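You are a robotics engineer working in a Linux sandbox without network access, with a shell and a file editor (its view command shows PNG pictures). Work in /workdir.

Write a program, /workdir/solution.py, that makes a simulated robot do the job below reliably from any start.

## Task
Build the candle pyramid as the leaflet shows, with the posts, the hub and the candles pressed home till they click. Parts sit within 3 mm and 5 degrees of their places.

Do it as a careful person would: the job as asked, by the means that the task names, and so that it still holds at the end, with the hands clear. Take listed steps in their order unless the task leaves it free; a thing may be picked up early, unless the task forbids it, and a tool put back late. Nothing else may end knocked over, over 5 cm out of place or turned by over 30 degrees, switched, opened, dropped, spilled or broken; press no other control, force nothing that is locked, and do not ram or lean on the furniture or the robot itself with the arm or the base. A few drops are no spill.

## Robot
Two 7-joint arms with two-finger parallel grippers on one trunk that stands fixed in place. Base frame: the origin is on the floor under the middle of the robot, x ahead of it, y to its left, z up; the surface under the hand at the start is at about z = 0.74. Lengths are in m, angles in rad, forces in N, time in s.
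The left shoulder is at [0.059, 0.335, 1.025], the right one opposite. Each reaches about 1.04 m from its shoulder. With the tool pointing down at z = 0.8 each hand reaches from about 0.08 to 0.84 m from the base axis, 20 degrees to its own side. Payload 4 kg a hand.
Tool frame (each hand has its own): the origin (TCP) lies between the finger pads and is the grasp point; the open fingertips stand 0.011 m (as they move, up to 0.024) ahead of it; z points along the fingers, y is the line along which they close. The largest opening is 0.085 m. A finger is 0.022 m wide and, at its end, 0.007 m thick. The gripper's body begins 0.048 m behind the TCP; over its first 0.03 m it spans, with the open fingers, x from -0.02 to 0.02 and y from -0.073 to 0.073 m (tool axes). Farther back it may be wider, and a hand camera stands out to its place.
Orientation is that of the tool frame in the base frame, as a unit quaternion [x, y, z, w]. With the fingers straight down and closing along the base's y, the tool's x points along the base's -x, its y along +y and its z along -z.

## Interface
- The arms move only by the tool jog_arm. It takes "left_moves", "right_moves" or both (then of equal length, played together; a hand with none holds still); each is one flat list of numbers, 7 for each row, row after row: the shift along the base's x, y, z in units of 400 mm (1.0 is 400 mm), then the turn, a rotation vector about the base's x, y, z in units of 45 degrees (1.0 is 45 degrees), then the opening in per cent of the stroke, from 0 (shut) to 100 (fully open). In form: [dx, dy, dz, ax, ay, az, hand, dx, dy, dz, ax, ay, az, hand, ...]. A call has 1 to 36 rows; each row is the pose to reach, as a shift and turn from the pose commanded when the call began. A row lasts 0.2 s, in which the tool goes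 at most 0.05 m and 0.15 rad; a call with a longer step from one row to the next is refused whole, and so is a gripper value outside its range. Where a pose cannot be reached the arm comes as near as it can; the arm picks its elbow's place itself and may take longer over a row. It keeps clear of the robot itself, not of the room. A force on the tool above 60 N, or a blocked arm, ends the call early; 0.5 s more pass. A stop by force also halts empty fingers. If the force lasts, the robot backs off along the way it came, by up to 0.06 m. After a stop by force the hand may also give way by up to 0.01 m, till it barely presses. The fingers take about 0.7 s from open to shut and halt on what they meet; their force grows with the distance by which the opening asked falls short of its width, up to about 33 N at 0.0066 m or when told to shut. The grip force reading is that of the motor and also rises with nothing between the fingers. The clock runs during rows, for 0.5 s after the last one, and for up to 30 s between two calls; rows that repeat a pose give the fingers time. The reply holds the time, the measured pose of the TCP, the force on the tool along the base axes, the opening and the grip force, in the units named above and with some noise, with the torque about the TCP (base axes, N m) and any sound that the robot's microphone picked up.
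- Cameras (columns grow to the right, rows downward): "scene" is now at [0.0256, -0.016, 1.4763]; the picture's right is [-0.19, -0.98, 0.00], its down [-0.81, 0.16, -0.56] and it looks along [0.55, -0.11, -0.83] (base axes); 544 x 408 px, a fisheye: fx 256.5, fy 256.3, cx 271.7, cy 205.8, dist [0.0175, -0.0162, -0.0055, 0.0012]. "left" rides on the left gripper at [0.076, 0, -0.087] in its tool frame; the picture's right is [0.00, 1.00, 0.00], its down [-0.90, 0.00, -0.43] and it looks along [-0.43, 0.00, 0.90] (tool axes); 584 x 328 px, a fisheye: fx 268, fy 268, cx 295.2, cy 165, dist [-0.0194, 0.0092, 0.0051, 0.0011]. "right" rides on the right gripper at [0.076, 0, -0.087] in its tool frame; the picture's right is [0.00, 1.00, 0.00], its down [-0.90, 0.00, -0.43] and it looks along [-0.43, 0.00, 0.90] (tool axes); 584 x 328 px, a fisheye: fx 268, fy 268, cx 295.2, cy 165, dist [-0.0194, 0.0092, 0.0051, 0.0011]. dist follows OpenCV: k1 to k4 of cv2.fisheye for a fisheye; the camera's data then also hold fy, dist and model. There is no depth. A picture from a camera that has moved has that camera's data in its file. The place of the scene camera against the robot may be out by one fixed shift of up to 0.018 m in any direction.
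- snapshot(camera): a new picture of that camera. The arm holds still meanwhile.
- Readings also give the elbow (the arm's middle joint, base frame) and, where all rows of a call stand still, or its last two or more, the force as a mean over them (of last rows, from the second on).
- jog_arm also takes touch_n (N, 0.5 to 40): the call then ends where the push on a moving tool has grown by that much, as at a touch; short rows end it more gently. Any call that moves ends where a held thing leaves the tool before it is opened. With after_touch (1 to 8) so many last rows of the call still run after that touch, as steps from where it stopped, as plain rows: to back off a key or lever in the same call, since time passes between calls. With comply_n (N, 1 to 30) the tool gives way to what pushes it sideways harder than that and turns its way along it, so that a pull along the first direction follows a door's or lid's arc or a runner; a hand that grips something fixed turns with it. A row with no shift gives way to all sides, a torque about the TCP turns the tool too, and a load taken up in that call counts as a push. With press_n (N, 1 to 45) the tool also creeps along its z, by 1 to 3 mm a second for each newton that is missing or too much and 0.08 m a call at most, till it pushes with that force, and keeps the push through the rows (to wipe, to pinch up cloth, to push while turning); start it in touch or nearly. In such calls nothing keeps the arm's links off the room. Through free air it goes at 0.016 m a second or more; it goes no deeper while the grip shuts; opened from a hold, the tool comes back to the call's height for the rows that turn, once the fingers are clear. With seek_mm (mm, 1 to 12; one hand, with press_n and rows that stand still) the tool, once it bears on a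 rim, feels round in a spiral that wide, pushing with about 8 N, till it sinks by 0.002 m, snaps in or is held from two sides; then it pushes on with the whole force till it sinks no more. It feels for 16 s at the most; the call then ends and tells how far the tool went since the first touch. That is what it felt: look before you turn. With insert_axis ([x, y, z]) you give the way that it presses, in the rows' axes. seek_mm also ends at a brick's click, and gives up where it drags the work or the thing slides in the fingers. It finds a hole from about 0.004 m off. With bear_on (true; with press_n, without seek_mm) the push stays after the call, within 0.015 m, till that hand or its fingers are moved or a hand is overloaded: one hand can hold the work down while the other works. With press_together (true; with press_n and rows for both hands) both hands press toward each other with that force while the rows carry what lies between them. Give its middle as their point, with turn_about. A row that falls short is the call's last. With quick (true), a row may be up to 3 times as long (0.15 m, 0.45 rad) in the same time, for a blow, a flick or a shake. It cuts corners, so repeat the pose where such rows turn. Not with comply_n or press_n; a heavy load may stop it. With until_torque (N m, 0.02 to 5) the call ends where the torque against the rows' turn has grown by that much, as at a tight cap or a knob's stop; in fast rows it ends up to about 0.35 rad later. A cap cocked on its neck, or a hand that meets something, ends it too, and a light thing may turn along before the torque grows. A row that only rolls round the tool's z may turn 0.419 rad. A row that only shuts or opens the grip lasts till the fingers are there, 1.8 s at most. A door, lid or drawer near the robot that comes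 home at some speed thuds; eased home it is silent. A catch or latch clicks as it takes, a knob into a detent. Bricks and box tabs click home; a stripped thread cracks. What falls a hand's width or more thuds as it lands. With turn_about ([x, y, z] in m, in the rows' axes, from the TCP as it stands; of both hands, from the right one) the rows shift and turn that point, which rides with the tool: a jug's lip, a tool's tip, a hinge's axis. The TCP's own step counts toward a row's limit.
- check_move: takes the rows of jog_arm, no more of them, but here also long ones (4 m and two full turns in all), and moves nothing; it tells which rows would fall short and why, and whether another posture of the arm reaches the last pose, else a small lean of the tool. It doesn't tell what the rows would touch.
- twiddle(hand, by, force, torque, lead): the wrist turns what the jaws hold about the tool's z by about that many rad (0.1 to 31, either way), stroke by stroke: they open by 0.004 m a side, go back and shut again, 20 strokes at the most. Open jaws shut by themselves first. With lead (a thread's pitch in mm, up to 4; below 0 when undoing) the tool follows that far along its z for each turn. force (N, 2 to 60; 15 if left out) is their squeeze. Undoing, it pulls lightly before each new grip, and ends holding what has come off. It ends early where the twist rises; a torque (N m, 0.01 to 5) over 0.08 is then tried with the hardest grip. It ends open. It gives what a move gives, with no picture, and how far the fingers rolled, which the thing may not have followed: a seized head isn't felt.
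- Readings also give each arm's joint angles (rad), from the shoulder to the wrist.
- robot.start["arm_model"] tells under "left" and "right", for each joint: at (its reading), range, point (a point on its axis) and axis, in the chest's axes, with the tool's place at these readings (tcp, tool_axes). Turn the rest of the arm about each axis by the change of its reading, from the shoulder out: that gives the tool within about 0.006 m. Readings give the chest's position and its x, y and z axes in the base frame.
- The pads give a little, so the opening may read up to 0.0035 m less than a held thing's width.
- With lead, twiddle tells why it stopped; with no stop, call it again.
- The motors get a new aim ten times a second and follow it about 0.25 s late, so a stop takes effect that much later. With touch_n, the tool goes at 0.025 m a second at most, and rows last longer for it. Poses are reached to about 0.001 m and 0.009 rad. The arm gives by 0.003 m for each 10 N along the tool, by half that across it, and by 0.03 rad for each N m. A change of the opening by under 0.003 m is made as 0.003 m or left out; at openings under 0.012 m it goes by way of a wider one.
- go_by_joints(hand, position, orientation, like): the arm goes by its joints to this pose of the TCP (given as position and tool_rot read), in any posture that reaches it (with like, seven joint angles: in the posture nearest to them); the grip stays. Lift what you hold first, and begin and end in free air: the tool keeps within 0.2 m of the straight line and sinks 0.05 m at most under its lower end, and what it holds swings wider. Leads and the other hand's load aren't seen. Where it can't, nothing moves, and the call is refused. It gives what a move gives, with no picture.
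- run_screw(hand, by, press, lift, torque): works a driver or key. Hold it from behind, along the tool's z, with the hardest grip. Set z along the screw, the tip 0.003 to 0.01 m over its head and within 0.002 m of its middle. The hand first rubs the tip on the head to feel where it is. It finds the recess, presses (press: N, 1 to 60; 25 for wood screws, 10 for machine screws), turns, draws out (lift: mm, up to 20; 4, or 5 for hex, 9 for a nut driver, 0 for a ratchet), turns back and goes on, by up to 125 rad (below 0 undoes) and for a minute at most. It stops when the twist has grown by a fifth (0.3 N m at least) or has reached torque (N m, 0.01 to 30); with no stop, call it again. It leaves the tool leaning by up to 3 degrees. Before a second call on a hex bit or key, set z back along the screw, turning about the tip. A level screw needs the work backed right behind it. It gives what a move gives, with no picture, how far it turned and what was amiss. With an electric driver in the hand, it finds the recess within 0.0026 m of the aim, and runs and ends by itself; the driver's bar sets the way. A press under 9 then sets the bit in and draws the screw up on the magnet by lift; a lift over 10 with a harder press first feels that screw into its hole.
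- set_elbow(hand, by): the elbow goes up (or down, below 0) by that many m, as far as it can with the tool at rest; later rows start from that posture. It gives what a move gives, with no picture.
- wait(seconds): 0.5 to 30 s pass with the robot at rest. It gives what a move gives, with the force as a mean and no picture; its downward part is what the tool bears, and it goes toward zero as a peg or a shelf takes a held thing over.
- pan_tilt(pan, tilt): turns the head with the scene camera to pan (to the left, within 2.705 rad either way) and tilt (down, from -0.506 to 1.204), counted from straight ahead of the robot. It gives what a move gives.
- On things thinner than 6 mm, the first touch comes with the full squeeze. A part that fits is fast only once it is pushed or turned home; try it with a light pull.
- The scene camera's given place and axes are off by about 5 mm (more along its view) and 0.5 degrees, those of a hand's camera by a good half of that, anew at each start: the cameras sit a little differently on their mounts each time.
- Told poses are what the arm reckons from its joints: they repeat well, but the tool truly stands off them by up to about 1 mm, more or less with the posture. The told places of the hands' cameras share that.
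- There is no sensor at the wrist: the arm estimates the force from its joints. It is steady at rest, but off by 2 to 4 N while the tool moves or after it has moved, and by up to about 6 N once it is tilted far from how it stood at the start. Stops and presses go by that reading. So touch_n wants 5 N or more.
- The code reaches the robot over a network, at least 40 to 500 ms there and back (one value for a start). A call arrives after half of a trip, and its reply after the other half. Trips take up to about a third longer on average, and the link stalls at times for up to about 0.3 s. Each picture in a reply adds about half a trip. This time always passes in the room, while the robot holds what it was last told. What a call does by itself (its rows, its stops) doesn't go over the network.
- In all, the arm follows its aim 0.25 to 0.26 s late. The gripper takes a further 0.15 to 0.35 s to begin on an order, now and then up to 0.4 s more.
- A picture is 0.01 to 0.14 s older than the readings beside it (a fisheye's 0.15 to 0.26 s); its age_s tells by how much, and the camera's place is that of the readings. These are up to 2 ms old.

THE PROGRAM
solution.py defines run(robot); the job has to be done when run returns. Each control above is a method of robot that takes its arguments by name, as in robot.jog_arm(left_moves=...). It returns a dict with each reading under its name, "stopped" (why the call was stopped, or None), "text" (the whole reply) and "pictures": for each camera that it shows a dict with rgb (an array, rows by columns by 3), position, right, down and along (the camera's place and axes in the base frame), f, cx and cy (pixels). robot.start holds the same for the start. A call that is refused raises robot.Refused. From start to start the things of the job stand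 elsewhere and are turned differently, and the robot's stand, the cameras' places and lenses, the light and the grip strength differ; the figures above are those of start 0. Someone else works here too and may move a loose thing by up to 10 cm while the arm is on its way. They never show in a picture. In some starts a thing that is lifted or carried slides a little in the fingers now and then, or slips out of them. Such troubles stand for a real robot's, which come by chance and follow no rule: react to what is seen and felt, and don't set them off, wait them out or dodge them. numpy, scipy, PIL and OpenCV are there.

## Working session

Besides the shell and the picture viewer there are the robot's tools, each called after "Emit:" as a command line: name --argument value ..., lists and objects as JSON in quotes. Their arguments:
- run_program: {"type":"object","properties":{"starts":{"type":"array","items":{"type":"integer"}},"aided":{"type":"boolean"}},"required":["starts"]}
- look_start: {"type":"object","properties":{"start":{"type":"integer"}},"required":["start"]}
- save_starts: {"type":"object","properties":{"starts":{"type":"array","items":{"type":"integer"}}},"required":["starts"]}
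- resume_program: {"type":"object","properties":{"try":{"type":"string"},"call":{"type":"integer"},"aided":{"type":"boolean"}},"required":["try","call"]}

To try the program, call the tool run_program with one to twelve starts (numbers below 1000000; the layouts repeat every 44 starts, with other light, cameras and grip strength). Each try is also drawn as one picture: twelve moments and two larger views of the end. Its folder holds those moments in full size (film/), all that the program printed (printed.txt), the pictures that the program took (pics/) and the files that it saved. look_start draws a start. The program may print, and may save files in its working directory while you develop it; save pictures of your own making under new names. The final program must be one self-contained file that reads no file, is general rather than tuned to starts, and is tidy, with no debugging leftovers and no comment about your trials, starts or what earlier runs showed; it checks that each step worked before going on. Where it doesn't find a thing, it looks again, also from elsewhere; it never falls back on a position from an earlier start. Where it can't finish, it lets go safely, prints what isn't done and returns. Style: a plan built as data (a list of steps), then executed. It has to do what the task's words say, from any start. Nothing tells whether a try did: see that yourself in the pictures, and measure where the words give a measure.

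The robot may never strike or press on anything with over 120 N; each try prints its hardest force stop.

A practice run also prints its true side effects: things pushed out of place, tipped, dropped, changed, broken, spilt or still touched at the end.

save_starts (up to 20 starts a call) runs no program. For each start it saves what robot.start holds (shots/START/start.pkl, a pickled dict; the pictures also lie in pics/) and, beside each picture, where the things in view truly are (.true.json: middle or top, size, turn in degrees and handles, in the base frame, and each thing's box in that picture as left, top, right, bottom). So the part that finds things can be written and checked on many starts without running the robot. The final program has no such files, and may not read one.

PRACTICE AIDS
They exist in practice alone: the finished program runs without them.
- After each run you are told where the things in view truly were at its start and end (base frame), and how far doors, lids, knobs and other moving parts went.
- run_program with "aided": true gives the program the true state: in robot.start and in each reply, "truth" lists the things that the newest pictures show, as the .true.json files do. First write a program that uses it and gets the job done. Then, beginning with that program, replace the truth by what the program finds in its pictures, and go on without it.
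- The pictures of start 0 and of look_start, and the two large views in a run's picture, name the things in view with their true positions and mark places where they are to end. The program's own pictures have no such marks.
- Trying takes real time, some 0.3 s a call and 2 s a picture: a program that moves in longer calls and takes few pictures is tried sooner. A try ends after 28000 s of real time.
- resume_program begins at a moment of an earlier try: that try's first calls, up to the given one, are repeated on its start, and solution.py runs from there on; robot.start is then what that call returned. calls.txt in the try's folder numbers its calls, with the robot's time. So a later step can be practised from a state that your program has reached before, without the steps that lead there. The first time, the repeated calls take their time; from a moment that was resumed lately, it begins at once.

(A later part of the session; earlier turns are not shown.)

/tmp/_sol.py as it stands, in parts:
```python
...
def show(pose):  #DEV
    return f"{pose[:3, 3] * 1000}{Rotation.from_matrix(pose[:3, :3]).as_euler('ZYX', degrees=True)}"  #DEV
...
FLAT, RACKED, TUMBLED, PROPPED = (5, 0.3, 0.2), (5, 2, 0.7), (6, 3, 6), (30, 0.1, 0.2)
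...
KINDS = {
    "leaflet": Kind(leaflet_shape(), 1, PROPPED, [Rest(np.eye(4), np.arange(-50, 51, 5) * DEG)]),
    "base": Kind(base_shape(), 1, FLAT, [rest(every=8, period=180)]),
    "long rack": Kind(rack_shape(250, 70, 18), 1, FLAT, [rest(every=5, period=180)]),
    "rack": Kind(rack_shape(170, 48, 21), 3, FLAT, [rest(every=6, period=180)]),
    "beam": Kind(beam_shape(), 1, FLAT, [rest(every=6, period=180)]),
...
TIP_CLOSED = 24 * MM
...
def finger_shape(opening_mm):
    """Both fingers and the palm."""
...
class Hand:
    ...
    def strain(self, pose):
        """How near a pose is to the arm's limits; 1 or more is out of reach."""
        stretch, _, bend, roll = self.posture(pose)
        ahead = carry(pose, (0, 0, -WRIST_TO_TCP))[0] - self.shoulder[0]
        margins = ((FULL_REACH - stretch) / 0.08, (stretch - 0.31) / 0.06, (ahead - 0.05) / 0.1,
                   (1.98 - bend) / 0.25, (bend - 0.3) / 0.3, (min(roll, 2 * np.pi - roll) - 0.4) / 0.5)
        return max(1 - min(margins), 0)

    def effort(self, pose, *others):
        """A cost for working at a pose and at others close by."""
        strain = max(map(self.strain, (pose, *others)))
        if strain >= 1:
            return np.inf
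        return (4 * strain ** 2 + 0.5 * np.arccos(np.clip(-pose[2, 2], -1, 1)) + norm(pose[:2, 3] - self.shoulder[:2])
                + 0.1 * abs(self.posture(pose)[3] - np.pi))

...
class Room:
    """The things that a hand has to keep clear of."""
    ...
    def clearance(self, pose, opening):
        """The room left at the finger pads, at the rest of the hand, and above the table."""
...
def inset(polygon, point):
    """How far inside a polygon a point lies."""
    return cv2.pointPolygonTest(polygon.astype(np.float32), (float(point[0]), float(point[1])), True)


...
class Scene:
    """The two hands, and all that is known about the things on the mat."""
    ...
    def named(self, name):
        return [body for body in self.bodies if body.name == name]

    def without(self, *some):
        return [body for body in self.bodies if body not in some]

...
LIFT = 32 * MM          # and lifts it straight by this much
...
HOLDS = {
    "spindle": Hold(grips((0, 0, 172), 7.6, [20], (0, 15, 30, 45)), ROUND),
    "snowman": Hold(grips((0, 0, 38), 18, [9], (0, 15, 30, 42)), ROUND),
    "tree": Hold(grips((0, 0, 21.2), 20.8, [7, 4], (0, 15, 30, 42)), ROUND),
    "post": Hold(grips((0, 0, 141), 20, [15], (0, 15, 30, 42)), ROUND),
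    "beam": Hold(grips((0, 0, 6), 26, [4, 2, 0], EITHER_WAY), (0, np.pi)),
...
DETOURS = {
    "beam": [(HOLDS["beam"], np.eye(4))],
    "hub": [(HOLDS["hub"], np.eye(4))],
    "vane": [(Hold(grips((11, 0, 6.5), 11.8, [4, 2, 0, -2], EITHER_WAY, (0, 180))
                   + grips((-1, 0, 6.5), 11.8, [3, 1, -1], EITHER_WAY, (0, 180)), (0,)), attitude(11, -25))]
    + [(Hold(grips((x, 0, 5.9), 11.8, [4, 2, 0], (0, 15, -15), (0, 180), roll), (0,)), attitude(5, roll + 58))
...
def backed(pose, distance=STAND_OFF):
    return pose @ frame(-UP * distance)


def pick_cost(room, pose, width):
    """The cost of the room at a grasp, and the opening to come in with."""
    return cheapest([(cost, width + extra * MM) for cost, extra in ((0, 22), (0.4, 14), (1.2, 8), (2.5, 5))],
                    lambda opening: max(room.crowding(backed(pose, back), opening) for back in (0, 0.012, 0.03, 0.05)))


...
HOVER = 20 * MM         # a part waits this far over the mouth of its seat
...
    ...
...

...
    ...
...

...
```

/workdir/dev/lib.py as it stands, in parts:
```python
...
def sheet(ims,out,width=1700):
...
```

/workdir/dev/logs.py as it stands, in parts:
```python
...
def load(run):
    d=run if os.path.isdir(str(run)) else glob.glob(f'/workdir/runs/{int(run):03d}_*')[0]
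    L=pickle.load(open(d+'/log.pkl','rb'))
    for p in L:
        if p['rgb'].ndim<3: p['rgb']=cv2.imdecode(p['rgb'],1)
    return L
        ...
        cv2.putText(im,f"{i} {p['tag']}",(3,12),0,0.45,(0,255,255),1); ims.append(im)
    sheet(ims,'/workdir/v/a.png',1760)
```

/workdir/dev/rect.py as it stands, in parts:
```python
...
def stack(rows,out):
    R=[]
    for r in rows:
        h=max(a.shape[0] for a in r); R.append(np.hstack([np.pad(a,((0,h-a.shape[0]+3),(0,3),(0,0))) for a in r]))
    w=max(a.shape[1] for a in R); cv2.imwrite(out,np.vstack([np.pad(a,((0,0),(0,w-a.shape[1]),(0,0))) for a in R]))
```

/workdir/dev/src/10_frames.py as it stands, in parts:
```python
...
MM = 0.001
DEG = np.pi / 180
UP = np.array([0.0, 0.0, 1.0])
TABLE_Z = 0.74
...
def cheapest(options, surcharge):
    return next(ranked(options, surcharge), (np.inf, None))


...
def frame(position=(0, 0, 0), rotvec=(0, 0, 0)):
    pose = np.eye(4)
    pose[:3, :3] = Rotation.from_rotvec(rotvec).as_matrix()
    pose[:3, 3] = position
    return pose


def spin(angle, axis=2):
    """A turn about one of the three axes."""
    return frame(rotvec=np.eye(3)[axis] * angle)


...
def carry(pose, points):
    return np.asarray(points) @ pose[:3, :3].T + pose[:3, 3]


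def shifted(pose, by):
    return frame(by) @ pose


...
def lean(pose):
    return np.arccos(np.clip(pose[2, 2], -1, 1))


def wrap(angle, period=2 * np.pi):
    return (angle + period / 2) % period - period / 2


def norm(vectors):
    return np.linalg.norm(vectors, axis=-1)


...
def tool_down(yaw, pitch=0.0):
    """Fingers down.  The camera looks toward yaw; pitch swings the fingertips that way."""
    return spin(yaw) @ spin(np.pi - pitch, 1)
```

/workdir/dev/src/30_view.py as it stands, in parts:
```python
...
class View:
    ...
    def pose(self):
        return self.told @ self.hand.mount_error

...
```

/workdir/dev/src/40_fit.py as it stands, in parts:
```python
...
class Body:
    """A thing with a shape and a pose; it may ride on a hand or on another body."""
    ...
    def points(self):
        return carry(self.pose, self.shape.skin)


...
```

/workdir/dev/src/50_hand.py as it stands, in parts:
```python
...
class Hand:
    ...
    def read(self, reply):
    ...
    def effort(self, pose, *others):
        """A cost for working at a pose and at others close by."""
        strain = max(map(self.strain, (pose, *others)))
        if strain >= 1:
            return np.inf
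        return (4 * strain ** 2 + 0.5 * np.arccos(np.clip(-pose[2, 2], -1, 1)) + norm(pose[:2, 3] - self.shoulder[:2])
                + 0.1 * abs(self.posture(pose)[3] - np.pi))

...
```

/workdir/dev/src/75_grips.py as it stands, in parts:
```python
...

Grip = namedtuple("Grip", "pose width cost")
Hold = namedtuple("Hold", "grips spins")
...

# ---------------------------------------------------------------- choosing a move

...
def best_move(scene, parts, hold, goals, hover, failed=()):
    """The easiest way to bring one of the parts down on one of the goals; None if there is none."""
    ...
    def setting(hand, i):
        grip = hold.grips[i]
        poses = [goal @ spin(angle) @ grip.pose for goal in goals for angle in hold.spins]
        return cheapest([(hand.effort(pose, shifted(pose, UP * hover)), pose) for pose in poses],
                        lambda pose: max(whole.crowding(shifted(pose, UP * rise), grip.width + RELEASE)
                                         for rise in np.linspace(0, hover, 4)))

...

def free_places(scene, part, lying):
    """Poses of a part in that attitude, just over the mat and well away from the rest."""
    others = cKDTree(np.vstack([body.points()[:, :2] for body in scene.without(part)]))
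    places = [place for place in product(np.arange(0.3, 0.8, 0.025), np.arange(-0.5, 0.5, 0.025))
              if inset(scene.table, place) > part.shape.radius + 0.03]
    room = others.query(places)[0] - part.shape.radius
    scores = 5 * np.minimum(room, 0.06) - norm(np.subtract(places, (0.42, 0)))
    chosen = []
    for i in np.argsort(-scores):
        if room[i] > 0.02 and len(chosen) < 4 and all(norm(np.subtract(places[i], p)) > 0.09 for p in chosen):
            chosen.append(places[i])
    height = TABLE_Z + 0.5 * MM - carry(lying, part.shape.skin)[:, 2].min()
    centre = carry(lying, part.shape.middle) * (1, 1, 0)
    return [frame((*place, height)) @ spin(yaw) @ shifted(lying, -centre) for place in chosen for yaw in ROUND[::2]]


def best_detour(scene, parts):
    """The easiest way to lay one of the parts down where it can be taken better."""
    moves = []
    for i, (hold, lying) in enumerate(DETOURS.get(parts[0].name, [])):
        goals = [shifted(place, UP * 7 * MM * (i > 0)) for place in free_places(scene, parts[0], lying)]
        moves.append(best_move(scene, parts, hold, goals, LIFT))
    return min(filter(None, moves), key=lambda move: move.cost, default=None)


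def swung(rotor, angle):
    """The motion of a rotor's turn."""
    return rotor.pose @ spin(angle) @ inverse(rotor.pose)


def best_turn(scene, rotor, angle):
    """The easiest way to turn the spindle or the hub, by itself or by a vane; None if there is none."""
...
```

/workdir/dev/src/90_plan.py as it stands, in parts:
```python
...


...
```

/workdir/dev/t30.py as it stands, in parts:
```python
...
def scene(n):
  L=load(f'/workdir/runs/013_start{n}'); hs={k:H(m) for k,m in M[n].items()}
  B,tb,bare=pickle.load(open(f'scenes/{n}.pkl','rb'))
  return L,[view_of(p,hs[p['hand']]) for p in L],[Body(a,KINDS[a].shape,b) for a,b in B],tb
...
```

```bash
def look_at_load(scene, hand):
    """A view past what a hand holds; the load is measured in it, in case it has slid or swung in the fingers."""
    view, part, before = hand.look(), hand.load, hand.load.pose
    pads = hand.pose @ frame(UP * 0.016)
    play = np.array([1.5 * MM, 0.4 * MM, 1.5 * MM, 0.4 * DEG, 2 * DEG, 0.5 * DEG])

    def refit():
        fit({part: (pads, play)}, [view], scene.bodies, (6, 3, 2))

    refit()
    steady = part.pose, part.support, part.contrast
    report("held", part, before)  #DEV
    best_of(part, [shifted(pads @ spin(swing * DEG, 1) @ inverse(pads) @ before, -UP * slide * MM)
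                   for slide, swing in product((0, 4, 9), (0, 6, -6, 14, -14))], refit)
    if part.merit < steady[1] + steady[2] + 0.08:
        part.pose, part.support, part.contrast = steady
    else: report("SLID", part, before)  #DEV
    view.carried.append(Body("load", part.shape, part.pose))
    return view


def remeasure(scene, bodies, views, reaches=(5, 3, 2)):
    """Fits things that are in place."""
    before = [body.pose for body in bodies]  #DEV
    fit({body: freedom(body.pose, *FOOTING[body.name]) for body in bodies}, views,
        scene.without(views[0].hand.load), reaches)
    for body, pose in zip(bodies, before): report("host", body, pose)  #DEV


def find_heading(scene, rotor, views):
    """Measures a rotor, which may have turned."""
    before, period = rotor.pose, ROTORS[rotor.name]
    riders = [body for body in scene.bodies if body.carrier is rotor]
    best_of(rotor, [before @ spin(angle) for angle in np.arange(-period / 2, period / 2, 10 * DEG)],
            lambda: fit({rotor: freedom(rotor.pose, *FOOTING[rotor.name])}, views, scene.bodies, (10, 5, 3, 2)))
    report("heading", rotor, before)  #DEV


def turn(scene, move, rotor, angle):
    """Turns the spindle or the hub."""
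    hand = move.hand
    scene.use(hand)
    hand.grip = move.opening
    scene.travel(hand, backed(move.part.pose @ move.grasp))
    remeasure(scene, [rotor], [hand.look()])
    close_on(scene, move)
    start = move.part.pose @ move.grasp
    hand.follow([swung(rotor, part) @ start for part in np.linspace(0, angle, int(abs(angle) / 0.08) + 2)])
    rotor.pose = rotor.pose @ spin(angle)
    let_go(scene, hand, move.opening)
    find_heading(scene, rotor, scene.pictures(hand, rotor, 2))


def lay_down(scene, move):
    """Lays what a hand holds on the mat."""
    hand, part = move.hand, move.part
    scene.travel(hand, shifted(move.goal @ move.grasp, UP * LIFT))
    hand.play(line(hand.pose, move.goal @ move.grasp, 0.003), touch_n=6)
    let_go(scene, hand, move.width + RELEASE)
    scene.examine(part)


def press_down(hand, forces, depth):
    """Pushes harder and harder till it clicks or till depth() shows that the fingers slide."""
    clicks = hand.clicks
    for force in forces:
        hand.play([hand.pose] * 5, press_n=force, insert_axis=[0, 0, -1])
        note("press", force, depth() * 1000, hand.clicks - clicks)  #DEV
        if hand.clicks > clicks or depth() < -4 * MM:
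            break
    hand.play([hand.pose] * 5, press_n=3, insert_axis=[0, 0, -1])


def press_on_top(scene, hand, part):
    """Presses a part home with the tips of the shut fingers."""
    top = carry(part.pose, UP * part.shape.skin[:, 2].max())
    touch = placed(hand.pose, top) @ frame((0, -3.5 * MM, -TIP_CLOSED))
    scene.travel(hand, shifted(touch, UP * 0.025))
    hand.set_grip(0)
    hand.play(line(hand.pose, shifted(touch, -UP * 4 * MM), 0.002), touch_n=6)
    press_down(hand, (20, 28, 36, 45), lambda: hand.pose[2, 3] - touch[2, 3] + 3 * MM)
    hand.play(line(hand.pose, shifted(touch, UP * 0.035), 0.015))


class Fitting:
    """Brings the part that a hand holds into its seat."""

    def __init__(self, scene, step, move):
        self.scene, self.step, self.move = scene, step, move
        self.hand, self.part, self.host = move.hand, move.part, scene.named(step.host)[0]
        self.local = inverse(self.host.pose) @ move.goal
        self.guides = [self.host]

    def seat(self):
        return self.host.pose @ self.local

    def over(self, height):
        """The part's pose on its way in, so high over its seat."""
        return self.seat() @ frame(UP * height)

    def tool(self, height):
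        return self.over(height) @ inverse(self.part.local)

    def height(self):
        return (inverse(self.seat()) @ self.part.pose)[2, 3]

    def aim(self):
        """Measures the seat and the part anew and ends just over the mouth."""
        scene, hand, entry = self.scene, self.hand, self.step.entry
        room, views = scene.room(hand), []
        high = self.tool(entry + HOVER)
        sides = [high @ frame((0, side * self.step.aside, 0)) for side in (1, -1) if self.step.aside]
        for pose in [pose for pose in sides if hand.can_follow([pose]) and room.leeway(hand, pose) > 8 * MM] or [high]:
            hand.glide(pose)
            views.append(look_at_load(scene, hand))
        remeasure(scene, self.guides, views, (10, 5, 3, 2))
        if self.host.support < 0.3:
            raise Trouble(f"the {self.host.name} is not where it was")
        hand.glide(self.tool(entry + HOVER))
        hand.glide(self.tool(entry + 7 * MM))
        remeasure(scene, self.guides, views + [look_at_load(scene, hand)])

    def lower(self, nudge):
        """Goes down till the part touches.  Tells whether it is in."""
        hand, entry = self.hand, self.step.entry
        aside = hand.pose[:3, :2] @ np.multiply(nudge, MM) * (1, 1, 0)
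        for _ in range(2):
            hand.glide(shifted(self.tool(entry + 4 * MM), aside))
        heights = np.linspace(entry + 4 * MM, -7 * MM, min(int(entry / (2 * MM)) + 6, 36))
        hand.play([shifted(self.tool(height), aside) for height in heights], touch_n=6)
        note("TOUCH", self.part.name, nudge, diff(self.seat(), self.part.pose))  #DEV
        if self.height() < min(entry / 2, 7 * MM):
            return True
        hand.follow([self.tool(height) for height in np.linspace(self.height(), entry + HOVER, 8)[1:]])
        return False

    def run(self):
        scene, hand, part = self.scene, self.hand, self.part
        scene.travel(hand, self.tool(self.step.entry + HOVER))
        clicks = hand.clicks
        for nudge in NUDGES:
            self.aim()
            if self.lower(nudge):
                break
        else:
            raise Trouble(f"the {part.name} does not go into its seat")
        if self.step.clicks and hand.clicks == clicks:
            press_down(hand, (12, 17, 22, 27), self.height)
        part.pose = self.seat()
        let_go(scene, hand, self.move.width + RELEASE)
        part.ride_on(self.host)
        if self.step.clicks and hand.clicks == clicks:
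            press_on_top(scene, hand, part)
        self.check()
        if self.step.clicks and hand.clicks == clicks:
            raise Trouble(f"the {part.name} did not click")

    def check(self):
        """Looks whether the part sits where it should."""
        scene, part = self.scene, self.part
        views = scene.pictures(self.hand, part, 2)
        if part.name in ROTORS:
            find_heading(scene, part, views)
        if self.host.name in ROTORS:
            remeasure(scene, [self.host], views, (10, 5, 3, 2))
        seen = Body(part.name, part.shape, part.pose)
        fit({seen: freedom(part.pose, 2, 3, 3, 3)}, views, scene.without(part), (8, 5, 3, 2))
        report("CHECK", seen, part.pose)  #DEV
        dev_truth(part)  #DEV


class Threading(Fitting):
    """The beam goes over the tip of the leaning spindle, draws it upright, and then goes onto the posts."""

    def __init__(self, scene, step, move):
        super().__init__(scene, step, move)
        self.spindle, self.posts = scene.named("spindle")[0], scene.named("post")
        self.guides += [self.spindle] + self.posts

    def seat(self):
        one, other = (carry(post.pose, UP * 0.155) for post in self.posts)
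        pose = super().seat()
        along = np.arctan2(other[1] - one[1], other[0] - one[0])
        return placed(spin(wrap(along - heading(pose), np.pi)) @ pose, (*(one + other)[:2] / 2, pose[2, 3]))

    def over(self, height):
        pose = super().over(height)
        rod = carry(self.spindle.pose, UP * min(pose[2, 3] + 6 * MM - self.spindle.pose[2, 3], 0.2))
        return shifted(pose, (rod - pose[:3, 3]) * (1, 1, 0) * np.interp(height, (22 * MM, 34 * MM), (0, 1)))


EOF
cat > src/90_plan.py <<'EOF'
# ---------------------------------------------------------------- the plan

# A part goes into one of the seats on its host.  From entry above the seat it is in the way in; the hand looks
# from aside where the part hides the seat.
Step = namedtuple("Step", "part host seats entry aside clicks fitting")


def step(part, host, places, z, entry, aside=0, clicks=False, fitting=Fitting):
    seats = [frame(np.append(place, z) * MM) @ spin(np.arctan2(place[1], place[0])) for place in places]
    return Step(part, host, seats, entry * MM, aside * MM, clicks, fitting)


CENTRE = [(0, 0)]
PLAN = [
    step("spindle", "base", CENTRE, 8, entry=16),
    *[step(figure, "spindle", RING_SEATS, STAGE_TOP, entry=7) for figure in ("tree", "tree", "snowman")],
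    *[step("post", "base", POST_SEATS, 11, entry=13, clicks=True)] * 2,
    step("beam", "base", CENTRE, 159, entry=53, aside=35, fitting=Threading),
    *[step("candle", "base", CUP_SEATS, BASE_TOP, entry=14, clicks=True)] * 4,
    step("hub", "spindle", CENTRE, 190.5, entry=13, aside=55, clicks=True),
    *[step("vane", "hub", polar(VANE_RADIUS, np.arange(6) * 60 * DEG), HUB_TOP, entry=14, aside=25)] * 6,
]


def direct_move(scene, step, parts):
    host = scene.named(step.host)[0]
    taken = [body.pose[:3, 3] for body in scene.bodies if body.carrier is host]
    seats = [host.pose @ seat for seat in step.seats]
    seats = [seat for seat in seats if all(norm(seat[:3, 3] - place) > 8 * MM for place in taken)]
    return best_move(scene, parts, HOLDS[step.part], seats, step.entry + HOVER)


def helpful_turn(scene, step, parts, cost):
    """The turn of the host that makes the step easiest: a move and an angle, or None."""
    rotor, options = scene.named(step.host)[0], []
    if rotor.name not in ROTORS or len(step.seats) == 1 or cost < 5:
        return None
    pose = rotor.pose
    for angle in np.array([-120, -90, -60, -30, 30, 60, 90, 120]) * DEG:
        rotor.pose = pose @ spin(angle)
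        move = direct_move(scene, step, parts)
        if move and move.cost + 1.5 + 0.5 * abs(angle) < cost:
            options.append((move.cost + 0.5 * abs(angle), angle))
    rotor.pose = pose
    for _, angle in sorted(options):
        for part in (angle, angle / 2):
            move = best_turn(scene, rotor, part)
            if move:
                return move, part
    return None


def advance(scene, step, examined, attempt):
    """Does the next thing that a step needs.  Tells whether the step is done."""
    parts = [part for part in scene.named(step.part) if part.carrier is None]
    if not parts:
        scene.search(step.part, attempt)
        return False
    move = direct_move(scene, step, parts)
    note("PLAN", step.part, *([move.cost, move.hand.side, show(move.part.pose @ move.grasp), show(move.goal @ move.grasp), move.opening * 1000] if move else []))  #DEV
    turning = helpful_turn(scene, step, parts, move.cost if move else np.inf)
    if turning:
        note("TURN", turning[0].cost, turning[0].part.name, turning[1] / DEG)  #DEV
        turn(scene, turning[0], scene.named(step.host)[0], turning[1])
        return False
    chosen = move or best_detour(scene, parts)
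    part = chosen.part if chosen else parts[attempt % len(parts)]
    if chosen and not move: note("DETOUR", chosen.cost, chosen.hand.side, show(part.pose), show(chosen.goal))  #DEV
    if not chosen or (slack(part) is TUMBLED and part not in examined) or not take(scene, chosen):
        scene.examine(part)
        examined.append(part)
    elif move:
        step.fitting(scene, step, move).run()
        return True
    else:
        lay_down(scene, chosen)
    return False


def run(robot):
    scene = Scene(robot)
    try:
        scene.discover()
        examined = []
        for step in PLAN:
            if not any(advance(scene, step, examined, attempt) for attempt in range(12)):
                raise Trouble(f"the {step.part} is not in place")
        for hand in scene.hands:
            scene.park(hand)
    except Trouble as trouble:
        print("Not finished:", trouble)
    finally:  #DEV
        dev_save()  #DEV
EOF
cat >> src/15_dev.py <<'EOF'
def report(tag, b, before):  #DEV
    note(tag, b.name, diff(before, b.pose), "sup", b.support, b.contrast, b.seen); dev_state(tag + " " + b.name)  #DEV
def dev_truth(part):  #DEV
    some = [t for t in DEV["truth"] or [] if part.name in t["name"]]  #DEV
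    if some:  #DEV
        t = min(some, key=lambda t: norm(t["centre"] - part.middle))  #DEV
        note("TRUTH", part.name, (t["centre"] - part.middle) * 1000, "yaw", t["yaw"], round(heading(part.pose) / DEG), "tilt", t["tilt"], lean(part.pose) / DEG)  #DEV
EOF
cat > sim.py <<'EOF'
# kinematic rehearsal on detected scenes: vision is stubbed
from lib import *
import lib, traceback
from scipy.spatial.transform import Rotation as R
class Mock:
    class Refused(Exception): pass
    def __init__(s):
        s.start=pickle.load(open(f'/workdir/shots/0/start.pkl','rb')); s.st={k:v for k,v in s.start.items() if k not in('pictures','arm_model')}; s.st['text']=''; s.calls=0; s.width=0; s.pics=0
    def jog_arm(s,left_moves=None,right_moves=None,**k):
        s.calls+=1; s.st['text']='heard: snap' if k.get('press_n',0)>10 else ''
        for side,m in (('left',left_moves),('right',right_moves)):
            if m is None: continue
            m=np.reshape(m,(-1,7)); assert len(m)<=36
            p0=np.array(s.st[side+'_position']); R0=R.from_quat(s.st[side+'_tool_rot']); pl,Rl=p0,R0; h=s.scene.hands[side=='right']
            for r in m:
                p=p0+r[:3]*.4; Q=R.from_rotvec(r[3:6]*np.pi/4)*R0
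                assert np.linalg.norm(p-pl)<=.05 and (Q*Rl.inv()).magnitude()<=.15,(np.linalg.norm(p-pl),(Q*Rl.inv()).magnitude()); pl,Rl=p,Q
                T=frame(p,Q.as_rotvec()); _,el,_,ro=h.posture(T); q=list(s.st[side+'_joint angles']); last=np.pi-h.sign*q[6]
                if not h.reaches(T): note('UNREACHABLE',show(T),h.posture(T)[0::2])
                ro=np.clip(last+wrap(ro-last),.2,6.08); q[6]=(np.pi-ro)*h.sign; s.st[side+'_joint angles']=q
            if k.get('touch_n')==6 and h.load and s.fitting: p=p+UP*0.007
            s.st[side+'_position']=p; s.st[side+'_tool_rot']=Q.as_quat(); s.st[side+'_elbow']=el; s.st[side+'_opening']=max(m[-1,6]*.00085,s.width); s.st['time']+=len(m)*.2+.7
        return dict(s.st)
    def go_by_joints(s,hand,position,orientation,like):
        s.st[hand+'_position']=position; s.st[hand+'_tool_rot']=orientation; s.st[hand+'_joint angles']=like; return dict(s.st)
    def set_elbow(s,**k): return dict(s.st)
class FV:
    def __init__(s,h): s.hand=h; s.pose=h.pose@CAMERA_IN_TOOL; s.carried=[]; M.pics+=1
def fake_fit(fr,*a,**k):
    for b in fr: b.support=.8; b.contrast=.5; b.seen=100
lib.fit=fake_fit; Hand.look=lambda h:FV(h); lib.dev_state=lambda *a:0; lib.dev_save=lambda:0; lib.report=lambda *a:0; lib.find_heading=lambda *a:0
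_c=lib.close_on
def close(scene,move): M.width=move.width; M.fitting=True; _c(scene,move)
lib.close_on=close
_l=lib.lay_down
def lay(scene,move): M.fitting=False; _l(scene,move)
lib.lay_down=lay
def examine(s,part):
    s.pictures(s.nearer(part),part,3)
    if part.name=='vane' and not M.fitting and part is M.last:
        roll=np.degrees(np.arctan2(part.pose[2,1],part.pose[2,2])); r=KINDS['vane'].rests[0 if -42<roll<25 else 3 if -132<roll<=-42 else 4]
        part.pose=frame((*part.pose[:2,3],TABLE_Z))@spin(heading(part.pose))@r.pose; M.fitting=True
    return True
Scene.examine=examine
_g=lib.let_go
def lg(scene,hand,o): M.last=hand.load; _g(scene,hand,o)
lib.let_go=lg
def rehearse(n,seed=0):
    global M
    M=Mock(); M.fitting=True; M.last=None; B,tb,_=pickle.load(open(f'scenes/{n}.pkl','rb')); DEV['out']=open(f'/tmp/sim{n}.txt','w'); t0=time.time()
    def discover(s):
        M.scene=s
        for h in s.hands: h.straighten()
        s.bodies=[Body(a,KINDS[a].shape,b) for a,b in B]; s.table=tb; s.floor=TABLE_Z
        if seed:
            g=np.random.default_rng(seed); b=s.named('base')[0]; b.pose=b.pose@spin(g.uniform(0,3.14))
            for b in s.named('spindle')+s.named('hub'): b.pose=b.pose@spin(g.uniform(0,6.28))
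        for h in s.hands[::-1]: s.pictures(h,s.named('base')[0],4,.21)
    Scene.discover=discover
    try: run(M)
    except Exception: traceback.print_exc()
    DEV['out'].close(); out=[]
    for l in open(f'/tmp/sim{n}.txt'):
        w=l.split()
        if w[1]=='PLAN': out.append(w[2][:2]+(f"{float(w[3]):.0f}{w[4][0]}" if len(w)>3 else '-'))
        elif w[1] in('TURN','DETOUR'): out.append(w[1]+f"{float(w[2]):.0f}")
        elif w[1]=='UNREACHABLE' and out[-1:]!=['UNR']: out.append('UNR')
    print(n,' '.join(x for i,x in enumerate(out) if not(x[:2]=='va' and out[i+1:i+2]==[x] and 0)),f"| t={M.st['time']:.0f} calls={M.calls} pics={M.pics} cpu={time.time()-t0:.0f}",flush=True)
if __name__=='__main__':
    for a in sys.argv[1:]: rehearse(*map(int,a.split(':')))
EOF
export OMP_NUM_THREADS=1; timeout 500 python3 sim.py 0
```

```text
Not finished: the vane is not in place
0 sp3l tr3l tr4r sn6r TURN1 sn3r po2l po4r be2r ca2l ca2l ca7l ca8r hu2r va2r va2r va2r va2r va3r va3r va5r va5r va- TURN1 va7r va7r va- va- va- va- va- va- va- va- va- va- va- va- | t=1366 calls=467 pics=157 cpu=228
```

```bash
cd /workdir/dev; export OMP_NUM_THREADS=1; grep -E "PLAN vane|TURN" /tmp/sim0.txt | uniq | cut -c1-170 | head -12; cat > t33.py <<'EOF'
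from lib import *
class Rb:
    start=pickle.load(open('/workdir/shots/0/start.pkl','rb'))
def scene_of(n):
    B,tb,_=pickle.load(open(f'scenes/{n}.pkl','rb')); s=Scene(Rb); s.bodies=[Body(a,KINDS[a].shape,b) for a,b in B]; s.table=tb; s.floor=TABLE_Z; return s
if __name__=='__main__':
  for n in (0,1,3,4,5,11,14,15,16,17,18,19):
    s=scene_of(n); s.bodies=[b for b in s.bodies if b.name in('vane','rack','long rack','base','leaflet')]; out=[]
    for v in s.named('vane'):
        room=Room(s.without(v),TABLE_Z); r=[]
        for hold in [HOLDS['vane']]+[d[0] for d in DETOURS['vane']]:
            c,i=cheapest([(g.cost+h.effort(v.pose@g.pose,backed(v.pose@g.pose),shifted(v.pose@g.pose,UP*LIFT)),(g,h)) for g in hold.grips for h in s.hands],lambda o:pick_cost(room,v.pose@o[0].pose,o[0].width)[0])
            r.append(f'{c:.0f}' if i else '-')
        out.append(f"{lean(v.pose)/DEG:.0f}:"+'/'.join(r))
    print(n,*out)
EOF
python3 t33.py
```

```text
[235] TURN 0.60 spindle -60.00
[755] PLAN vane 2.27 right [ 484.74 -502.84  774.97][ 109.42  -10.87 -149.34] [ 567.12 -136.53  985.07][  37.97    0.02 -180.  ] 33.80
[770] PLAN vane 2.27 right [ 484.74 -502.84  774.97][ 109.42  -10.87 -149.34] [ 567.12 -136.53  985.07][  37.97    0.02 -180.  ] 33.80
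[819] PLAN vane 2.18 right [ 403.47 -489.78  774.27][  93.53  -10.45 -148.97] [561.71 -97.91 985.06][-22.03   0.01 179.99] 33.80
[834] PLAN vane 2.18 right [ 403.47 -489.78  774.27][  93.53  -10.45 -148.97] [561.71 -97.91 985.06][-22.03   0.01 179.99] 33.80
[879] PLAN vane 2.51 right [ 398.65 -399.65  791.95][ -0.21  13.08 179.5 ] [ 603.96 -156.1   986.53][-82.03  11.99 179.98] 33.80
[894] PLAN vane 2.51 right [ 398.65 -399.65  791.95][ -0.21  13.08 179.5 ] [ 603.96 -156.1   986.53][-82.03  11.99 179.98] 33.80
[940] PLAN vane 4.96 right [ 641.23 -299.61  774.22][-137.02   21.27  148.24] [591.82 -69.38 984.57][  97.97   12.01 -179.98] 25.80
[959] PLAN vane 4.96 right [ 641.23 -299.61  774.22][-137.02   21.27  148.24] [591.82 -69.38 984.57][  97.97   12.01 -179.98] 25.80
[1012] PLAN vane
[1012] TURN 1.09 vane -60.00
[1046] PLAN vane 6.57 right [ 699.71 -462.52  770.88][-161.44   41.36  140.56] [ 605.23 -165.13  982.48][-82.04  35.99 179.98] 19.80
0 32:1/1/-/-/- 32:2/2/-/-/- 31:6/4/-/-/- 33:3/2/-/-/- 18:-/-/-/-/- 1:2/1/-/-/-
1 30:1/1/-/-/- 31:2/1/-/-/- 34:5/4/-/-/- 18:1/1/-/-/- 1:1/1/-/-/- 1:1/1/-/-/-
3 28:1/1/-/-/- 34:1/1/-/-/- 30:1/1/-/-/- 32:1/1/-/-/- 6:3/1/-/-/- 3:2/1/-/-/-
4 31:3/2/-/-/- 32:1/1/-/-/- 10:3/2/-/-/- 2:1/1/-/-/- 1:1/1/-/-/- 1:1/1/-/-/-
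5 32:2/2/-/-/- 31:-/-/-/-/- 32:-/-/-/-/- 33:3/2/5/-/- 77:-/-/-/-/- 1:1/1/-/-/-
11 31:1/1/-/-/- 32:3/3/-/-/- 32:4/4/-/-/- 166:-/-/-/8/- 33:-/-/5/-/- 1:1/1/-/-/-
14 31:2/2/-/-/- 32:3/2/-/-/- 32:2/2/-/-/- 31:-/-/-/-/- 2:1/1/-/-/- 1:1/1/-/-/-
15 30:-/-/-/-/- 31:3/3/-/-/- 8:1/1/-/-/- 33:-/-/-/-/- 33:-/-/-/-/- 20:-/1/-/-/-
16 33:1/1/-/-/- 31:2/2/-/-/- 34:5/3/-/-/- 2:1/1/-/-/- 3:1/1/-/-/- 73:-/-/4/-/-
17 32:3/2/-/-/- 31:1/1/-/-/- 31:1/1/-/-/- 32:5/4/-/-/- 1:1/1/-/-/- 9:-/3/-/-/-
18 33:6/4/-/-/- 34:1/1/5/-/- 30:-/-/-/-/- 1:1/1/-/-/- 1:1/1/-/-/- 21:4/3/-/-/-
19 33:2/1/-/-/- 2:1/1/-/-/- 32:4/3/-/-/- 3:1/0/-/-/- 9:1/1/-/-/- 2:1/1/-/-/-
```

```bash
cd /workdir/dev; export OMP_NUM_THREADS=1; cat > t34.py <<'EOF'
from t33 import *
ims=[]
def px(p): return np.stack([(0.1-p[...,1])*750,(0.95-p[...,0])*750],-1).astype(int)
for n in (0,5,11,14,15,18):
    s=scene_of(n); s.bodies=[b for b in s.bodies if b.name in('vane','rack','long rack','base','leaflet')]; im=np.full((530,560,3),255,np.uint8)
    for b in s.bodies:
        if b.name=='vane':
            for k in range(0,len(b.shape.corners),8): 
                c=b.shape.corners[k:k+8] if k<24 else b.shape.corners[24:]
                cv2.polylines(im,[cv2.convexHull(px(carry(b.pose,c)))],True,(0,0,0),1)
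        else: cv2.polylines(im,[cv2.convexHull(px(b.points()))],True,(0,120,200),1)
    for j,v in enumerate(s.named('vane')):
        room=Room(s.without(v),TABLE_Z); holds=[HOLDS['vane']]+[d[0] for d in DETOURS['vane']]; G=[g for h in holds for g in h.grips]
        E=[(h.effort(v.pose@g.pose,backed(v.pose@g.pose),shifted(v.pose@g.pose,UP*LIFT)),(g,h)) for g in G for h in s.hands]
        c,i=cheapest(E,lambda o:pick_cost(room,v.pose@o[0].pose,o[0].width)[0])
        if i is None or (n==11 and j==4):
            cv2.putText(im,str(j),tuple(px(v.middle)),0,.6,(0,0,255),2); up=[g for g in G if (v.pose@g.pose)[2,2]<-.5]
            cl=[np.array(room.clearance(v.pose@g.pose,g.width+.005))*1000 for g in up]; ok=[g for g,c in zip(up,cl) if c[0]>1 and c[1]>4 and c[2]>.5]
            print(n,j,show(v.pose),'reachable',sum(np.isfinite(e) for e,_ in E),'free',len(ok),'of',len(up),'best clearance',max(cl,key=lambda c:min(c-[1,4,.5])),'strain of free',min([h.strain(v.pose@g.pose) for g in ok for h in s.hands],default=9))
    cv2.putText(im,str(n),(5,20),0,.7,(255,0,0),2); ims.append(im)
sheet(ims,'/workdir/v/a.png',1700)
EOF
python3 t34.py
```

```text
0 4 [ 427.64 -303.37  753.07][113.84  -5.75 -17.13] reachable 76 free 0 of 140 best clearance [ 0.77 10.57 10.  ] strain of free 9
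5 1 [ 727.67 -423.48  752.69][-120.25   10.94  -29.19] reachable 18 free 108 of 146 best clearance [43.08 18.86 11.56] strain of free 1.5574745036187796
5 2 [ 753.46 -279.58  752.53][-113.18   10.75  -29.9 ] reachable 21 free 28 of 146 best clearance [34.15  7.71  3.87] strain of free 1.5842040508168056
5 4 [ 584.1  -284.41  747.49][-39.76  -4.72 -76.52] reachable 53 free 0 of 18 best clearance [-6.24  9.75 -0.79] strain of free 9
11 4 [ 783.4  -234.51  753.96][-63.2   10.74 -31.52] reachable 18 free 52 of 152 best clearance [44.52 10.06  6.74] strain of free 0
14 3 [ 677.63 -450.52  752.35][-99.89  10.48 -29.17] reachable 18 free 128 of 146 best clearance [14.01 23.81 11.29] strain of free 1.7257786233772032
15 0 [ 818.99 -283.11  753.5 ][-103.61   11.21  -28.03] reachable 18 free 136 of 140 best clearance [50.   25.57 12.69] strain of free 2.787677359562598
15 3 [ 754.77 -124.29  751.68][-25.56  10.32 -31.57] reachable 22 free 70 of 152 best clearance [19.75 12.99  7.91] strain of free 1.4592921997406643
15 4 [ 480.14 -216.09  752.77][-96.48  10.94 -31.03] reachable 155 free 0 of 152 best clearance [12.52 37.73 -0.28] strain of free 9
18 2 [ 759.8  -284.98  752.86][-97.39  10.84 -27.95] reachable 21 free 0 of 140 best clearance [31.68 -6.43 12.13] strain of free 9
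```

View /workdir/v/a.png

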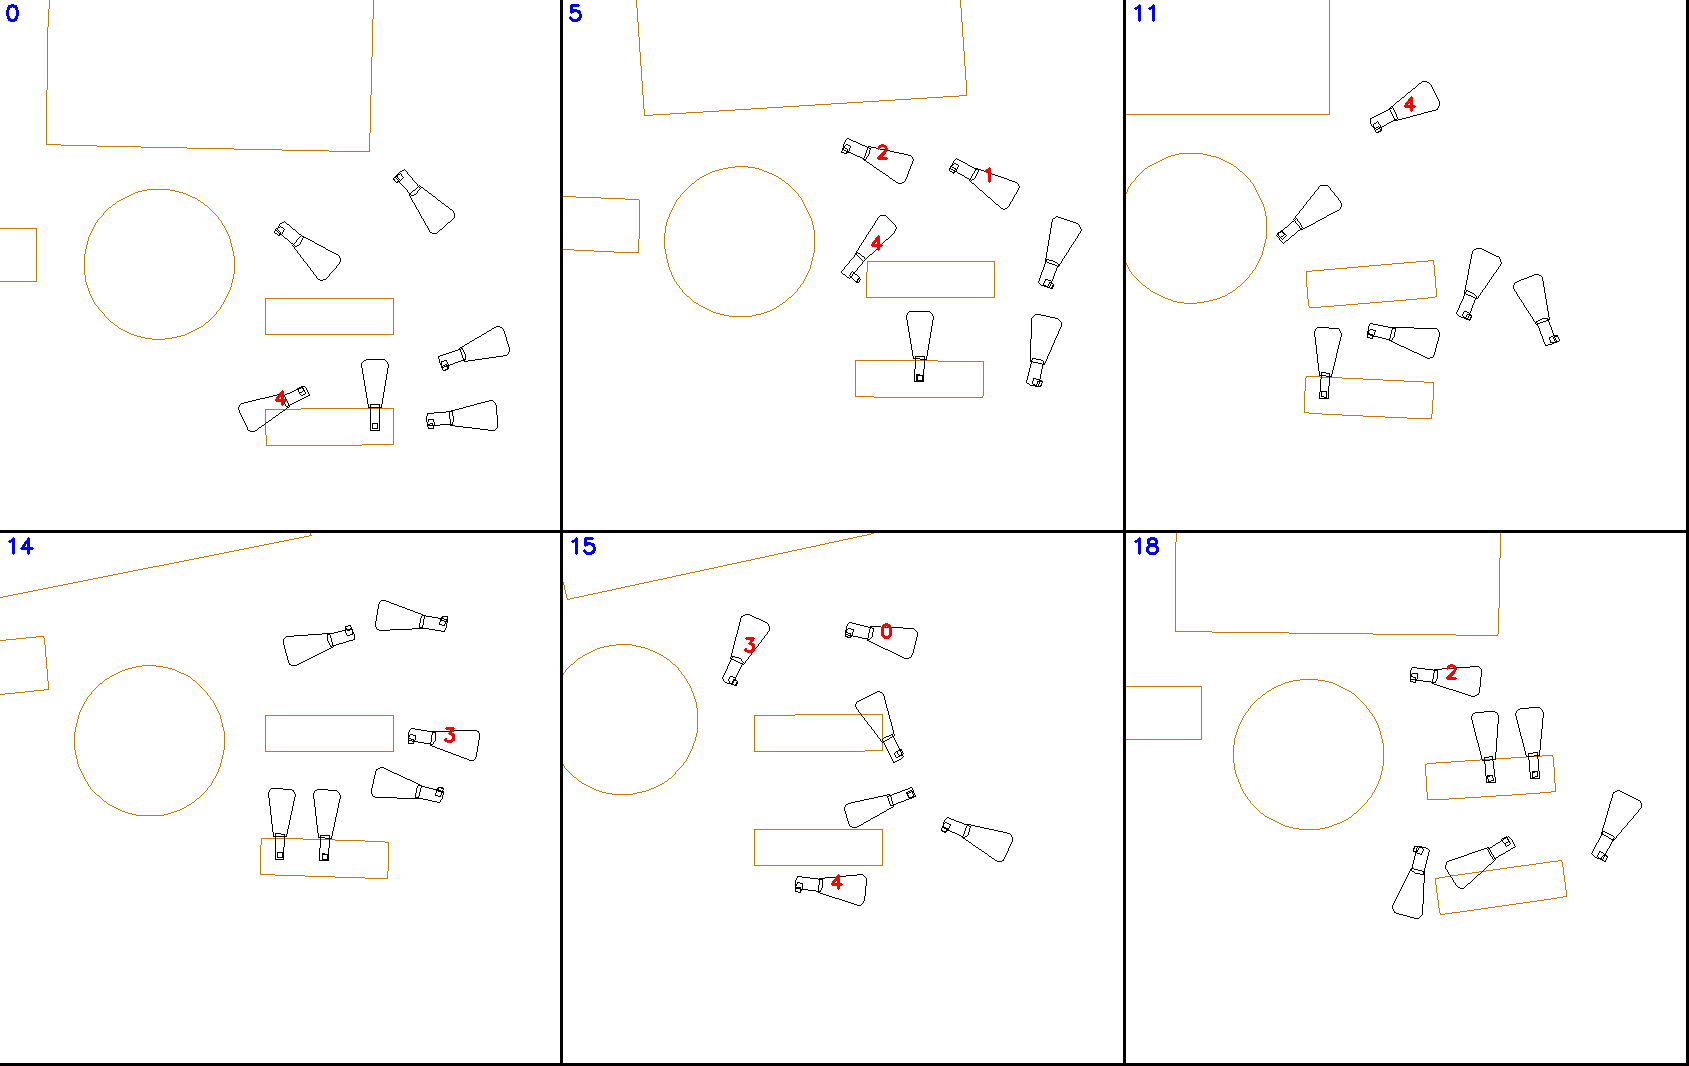

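```bash
cd /workdir/dev; export OMP_NUM_THREADS=1; python3 - <<'EOF'
s=open('src/75_grips.py').read()
a=s.index('Grip = namedtuple'); b=s.index('# ---------------------------------------------------------------- choosing')
s=s[:a]+'''# The tool stands at pose in the part's frame, and ends at end in the frame of the place that the part goes to.
Grip = namedtuple("Grip", "pose width cost end")
Hold = namedtuple("Hold", "grips spins")
ROUND = np.arange(24) * 15 * DEG
EITHER_WAY = (0, 12, -12, 24, -24, 36, -36)
STAND_OFF = 55 * MM     # the hand comes straight at a part from this far
LIFT = 32 * MM          # and lifts it straight by this much
RELEASE = 8 * MM        # the fingers let go by this much


def grips(pinch, width, depths, pitches, yaws=(0,), roll=0):
    """Ways to grip a part; the fingertips reach so deep past the point that they pinch."""
    poses = [(frame(np.multiply(pinch, MM)) @ spin(-roll * DEG, 0) @ tool_down(yaw * DEG, pitch * DEG)
              @ frame(UP * (depth * MM - TIP_CLOSED)), 0.25 * (depths[0] - depth) + (pitch / 35) ** 2)
             for depth, pitch, yaw in product(depths, pitches, yaws)]
    return [Grip(pose, width * MM, cost, pose) for pose, cost in poses]


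HOLDS = {
    "spindle": Hold(grips((0, 0, 172), 7.6, [20], (0, 15, 30, 45)), ROUND),
    "snowman": Hold(grips((0, 0, 38), 18, [9], (0, 15, 30, 42)), ROUND),
    "tree": Hold(grips((0, 0, 21.2), 20.8, [7, 4], (0, 15, 30, 42)), ROUND),
    "post": Hold(grips((0, 0, 141), 20, [15], (0, 15, 30, 42)), ROUND),
    "beam": Hold(grips((0, 0, 6), 26, [4, 2, 0], EITHER_WAY), (0, np.pi)),
    "candle": Hold(grips((0, 0, 58), 13.8, [14], (0, 15, 30, 42)), ROUND),
    "hub": Hold(grips((0, 0, 27), 15.2, [7, 5, 3, 1], (0, 12, 24, 36)), ROUND),
    "vane": Hold(grips((11, 0, 6.5), 11.8, [4, 2, 0], EITHER_WAY, (0, 180)), (0,)),
}


def laying(name, some, attitude=np.eye(4), cost=0):
    """The grips, ending with the part in that attitude and with part and fingers just over the mat."""
    shape, laid = KINDS[name].shape, []
    for grip in some:
        fingers = carry(attitude @ grip.pose, finger_shape(round((grip.width + RELEASE) / MM)).corners)
        lowest = min(carry(attitude, shape.skin)[:, 2].min() - 0.5 * MM, fingers[:, 2].min() - 2 * MM)
        end = shifted(attitude @ grip.pose, -np.append(carry(attitude, shape.middle)[:2], lowest))
        laid.append(grip._replace(cost=grip.cost + cost, end=end))
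    return laid


def vane_detours():
    """Grips on the faces or edges of a vane's root, which roll it toward lying flat as far as the hand can lean."""
    for roll in range(-180, 76, 15):
        skew = abs(wrap(roll, 90)) * DEG
        laid = roll + np.clip(-20 - roll, -58, 58)
        for x in (12, -1) if abs(roll) <= 45 else (12,) if roll == -180 else (16.5,):
            some = grips((x, 0, 5.9), 11.8 * (np.cos(skew) + np.sin(skew)), [4, 2, 0, -2][:4 - 2 * (skew > 0)],
                         (0, 15, -15, 30, -30), (0, 180), roll)
            yield from laying("vane", some, spin(3 * DEG, 1) @ spin(laid * DEG, 0), skew + (x < 0) + abs(laid + 20) / 15)


@lru_cache(maxsize=None)
def detour_hold(name):
    """Grips for laying a part down elsewhere when it cannot go straight to its seat."""
    if name == "vane":
        return Hold(list(vane_detours()), (0,))
    return Hold(laying(name, HOLDS[name].grips) if KINDS[name].slack is FLAT else [], HOLDS[name].spins)


'''+s[b:]
s=s.replace("poses = [goal @ spin(angle) @ grip.pose for goal in goals for angle in hold.spins]","poses = [goal @ grip.end for goal in goals]")
a=s.index('def free_places'); b=s.index('def swung')
s=s[:a]+'''def best_detour(scene, parts):
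    """The easiest way to lay one of the parts down on a free place near the robot."""
    radius = parts[0].shape.radius
    places = [place for place in product(np.arange(0.3, 0.8, 0.025), np.arange(-0.5, 0.5, 0.025))
              if inset(scene.table, place) > radius + 0.03]
    room = cKDTree(np.vstack([body.points()[:, :2] for body in scene.bodies])).query(places)[0] - radius
    chosen = []
    for i in np.argsort(norm(np.subtract(places, (0.42, 0))) - 5 * np.minimum(room, 0.06)):
        if room[i] > 0.02 and len(chosen) < 4 and all(norm(np.subtract(places[i], p)) > 0.09 for p in chosen):
            chosen.append(places[i])
    goals = [frame((*place, TABLE_Z)) @ spin(yaw) for place in chosen for yaw in ROUND[::2]]
    return best_move(scene, parts, detour_hold(parts[0].name), goals, LIFT)


'''+s[b:]
open('src/75_grips.py','w').write(s)
s=open('src/90_plan.py').read()
s=s.replace('''    return best_move(scene, parts, HOLDS[step.part], seats, step.entry + HOVER)''','''    hold = HOLDS[step.part]
    return best_move(scene, parts, hold, [seat @ spin(angle) for seat in seats for angle in hold.spins], step.entry + HOVER)''')
open('src/90_plan.py','w').write(s)
s=open('src/50_hand.py').read()
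s=s.replace('''        strain = max(map(self.strain, (pose, *others)))
        if strain >= 1:
''','''        strain = self.strain(pose) if pose[2, 2] < -0.25 else 1
        strain = max(strain, *map(self.strain, others)) if strain < 1 else 1
        if strain >= 1:
''')
open('src/50_hand.py','w').write(s)
EOF
timeout 550 python3 -m cProfile -o /tmp/prof sim.py 0; python3 -c "
import pstats; pstats.Stats('/tmp/prof').sort_stats('cumtime').print_stats(32)" | tail -36 | cut -c1-130
```

```text
0 sp3l tr3l tr4r sn6r TURN1 sn3r po2l po4r be2r ca2l ca2l ca7l ca8r hu2r va2r va2r va2r va2r va3r va3r va5r va5r va- TURN1 va7r va7r va- DETOUR3 va- DETOUR3 va- TURN1 va5r | t=1269 calls=459 pics=137 cpu=279

   ncalls  tottime  percall  cumtime  percall filename:lineno(function)
    379/1    0.005    0.000  280.001  280.001 {built-in method builtins.exec}
        1    0.000    0.000  280.001  280.001 sim.py:1(<module>)
        1    0.001    0.001  278.929  278.929 sim.py:48(rehearse)
        1    0.000    0.000  278.924  278.924 /tmp/_sol.py:1761(run)
18509/5099    0.012    0.000  277.602    0.054 {built-in method builtins.any}
       46    0.000    0.000  277.597    6.035 /tmp/_sol.py:1767(<genexpr>)
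       28    0.002    0.000  277.596    9.914 /tmp/_sol.py:1734(advance)
       94    0.041    0.000  224.543    2.389 /tmp/_sol.py:1354(best_move)
       92    0.013    0.000  202.015    2.196 /tmp/_sol.py:1705(direct_move)
   120519   30.327    0.000  167.848    0.001 /tmp/_sol.py:879(clearance)
18561/13791    0.029    0.000  148.968    0.011 {built-in method builtins.next}
22467/434    0.460    0.000  143.149    0.330 /tmp/_sol.py:28(ranked)
    12608    0.065    0.000  140.348    0.011 /tmp/_sol.py:1374(surcharge)
18409/13639    0.045    0.000  133.347    0.010 /tmp/_sol.py:40(cheapest)
267273/185665    0.186    0.000  132.458    0.001 {built-in method builtins.max}
    79020    2.077    0.000  128.202    0.002 /tmp/_sol.py:888(crowding)
      245    1.647    0.007  126.735    0.517 /tmp/_sol.py:904(route)
       28    0.005    0.000  104.315    3.726 /tmp/_sol.py:1714(helpful_turn)
    12608    0.216    0.000  104.046    0.008 /tmp/_sol.py:1367(taking)
     4835    0.029    0.000   99.491    0.021 /tmp/_sol.py:1348(pick_cost)
    16217    0.027    0.000   99.096    0.006 /tmp/_sol.py:1351(<lambda>)
    81085    0.151    0.000   99.004    0.001 /tmp/_sol.py:1351(<genexpr>)
     4760    0.021    0.000   98.924    0.021 /tmp/_sol.py:1372(<lambda>)
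  6235290   89.877    0.000   89.877    0.000 {method 'reduce' of 'numpy.ufunc' objects}
   241038    0.336    0.000   75.854    0.000 /tmp/_sol.py:867(distance_outside)
   521712    0.718    0.000   75.648    0.000 {built-in method builtins.min}
  1446228   17.758    0.000   74.929    0.000 /tmp/_sol.py:868(<genexpr>)
     6422    0.550    0.000   64.165    0.010 /tmp/_sol.py:909(is_clear)
  1214176    0.635    0.000   54.315    0.000 {method 'max' of 'numpy.ndarray' objects}
    41499    9.660    0.000   53.088    0.001 /tmp/_sol.py:895(leeway)
       18    0.001    0.000   36.455    2.025 /tmp/_sol.py:1626(run)
```

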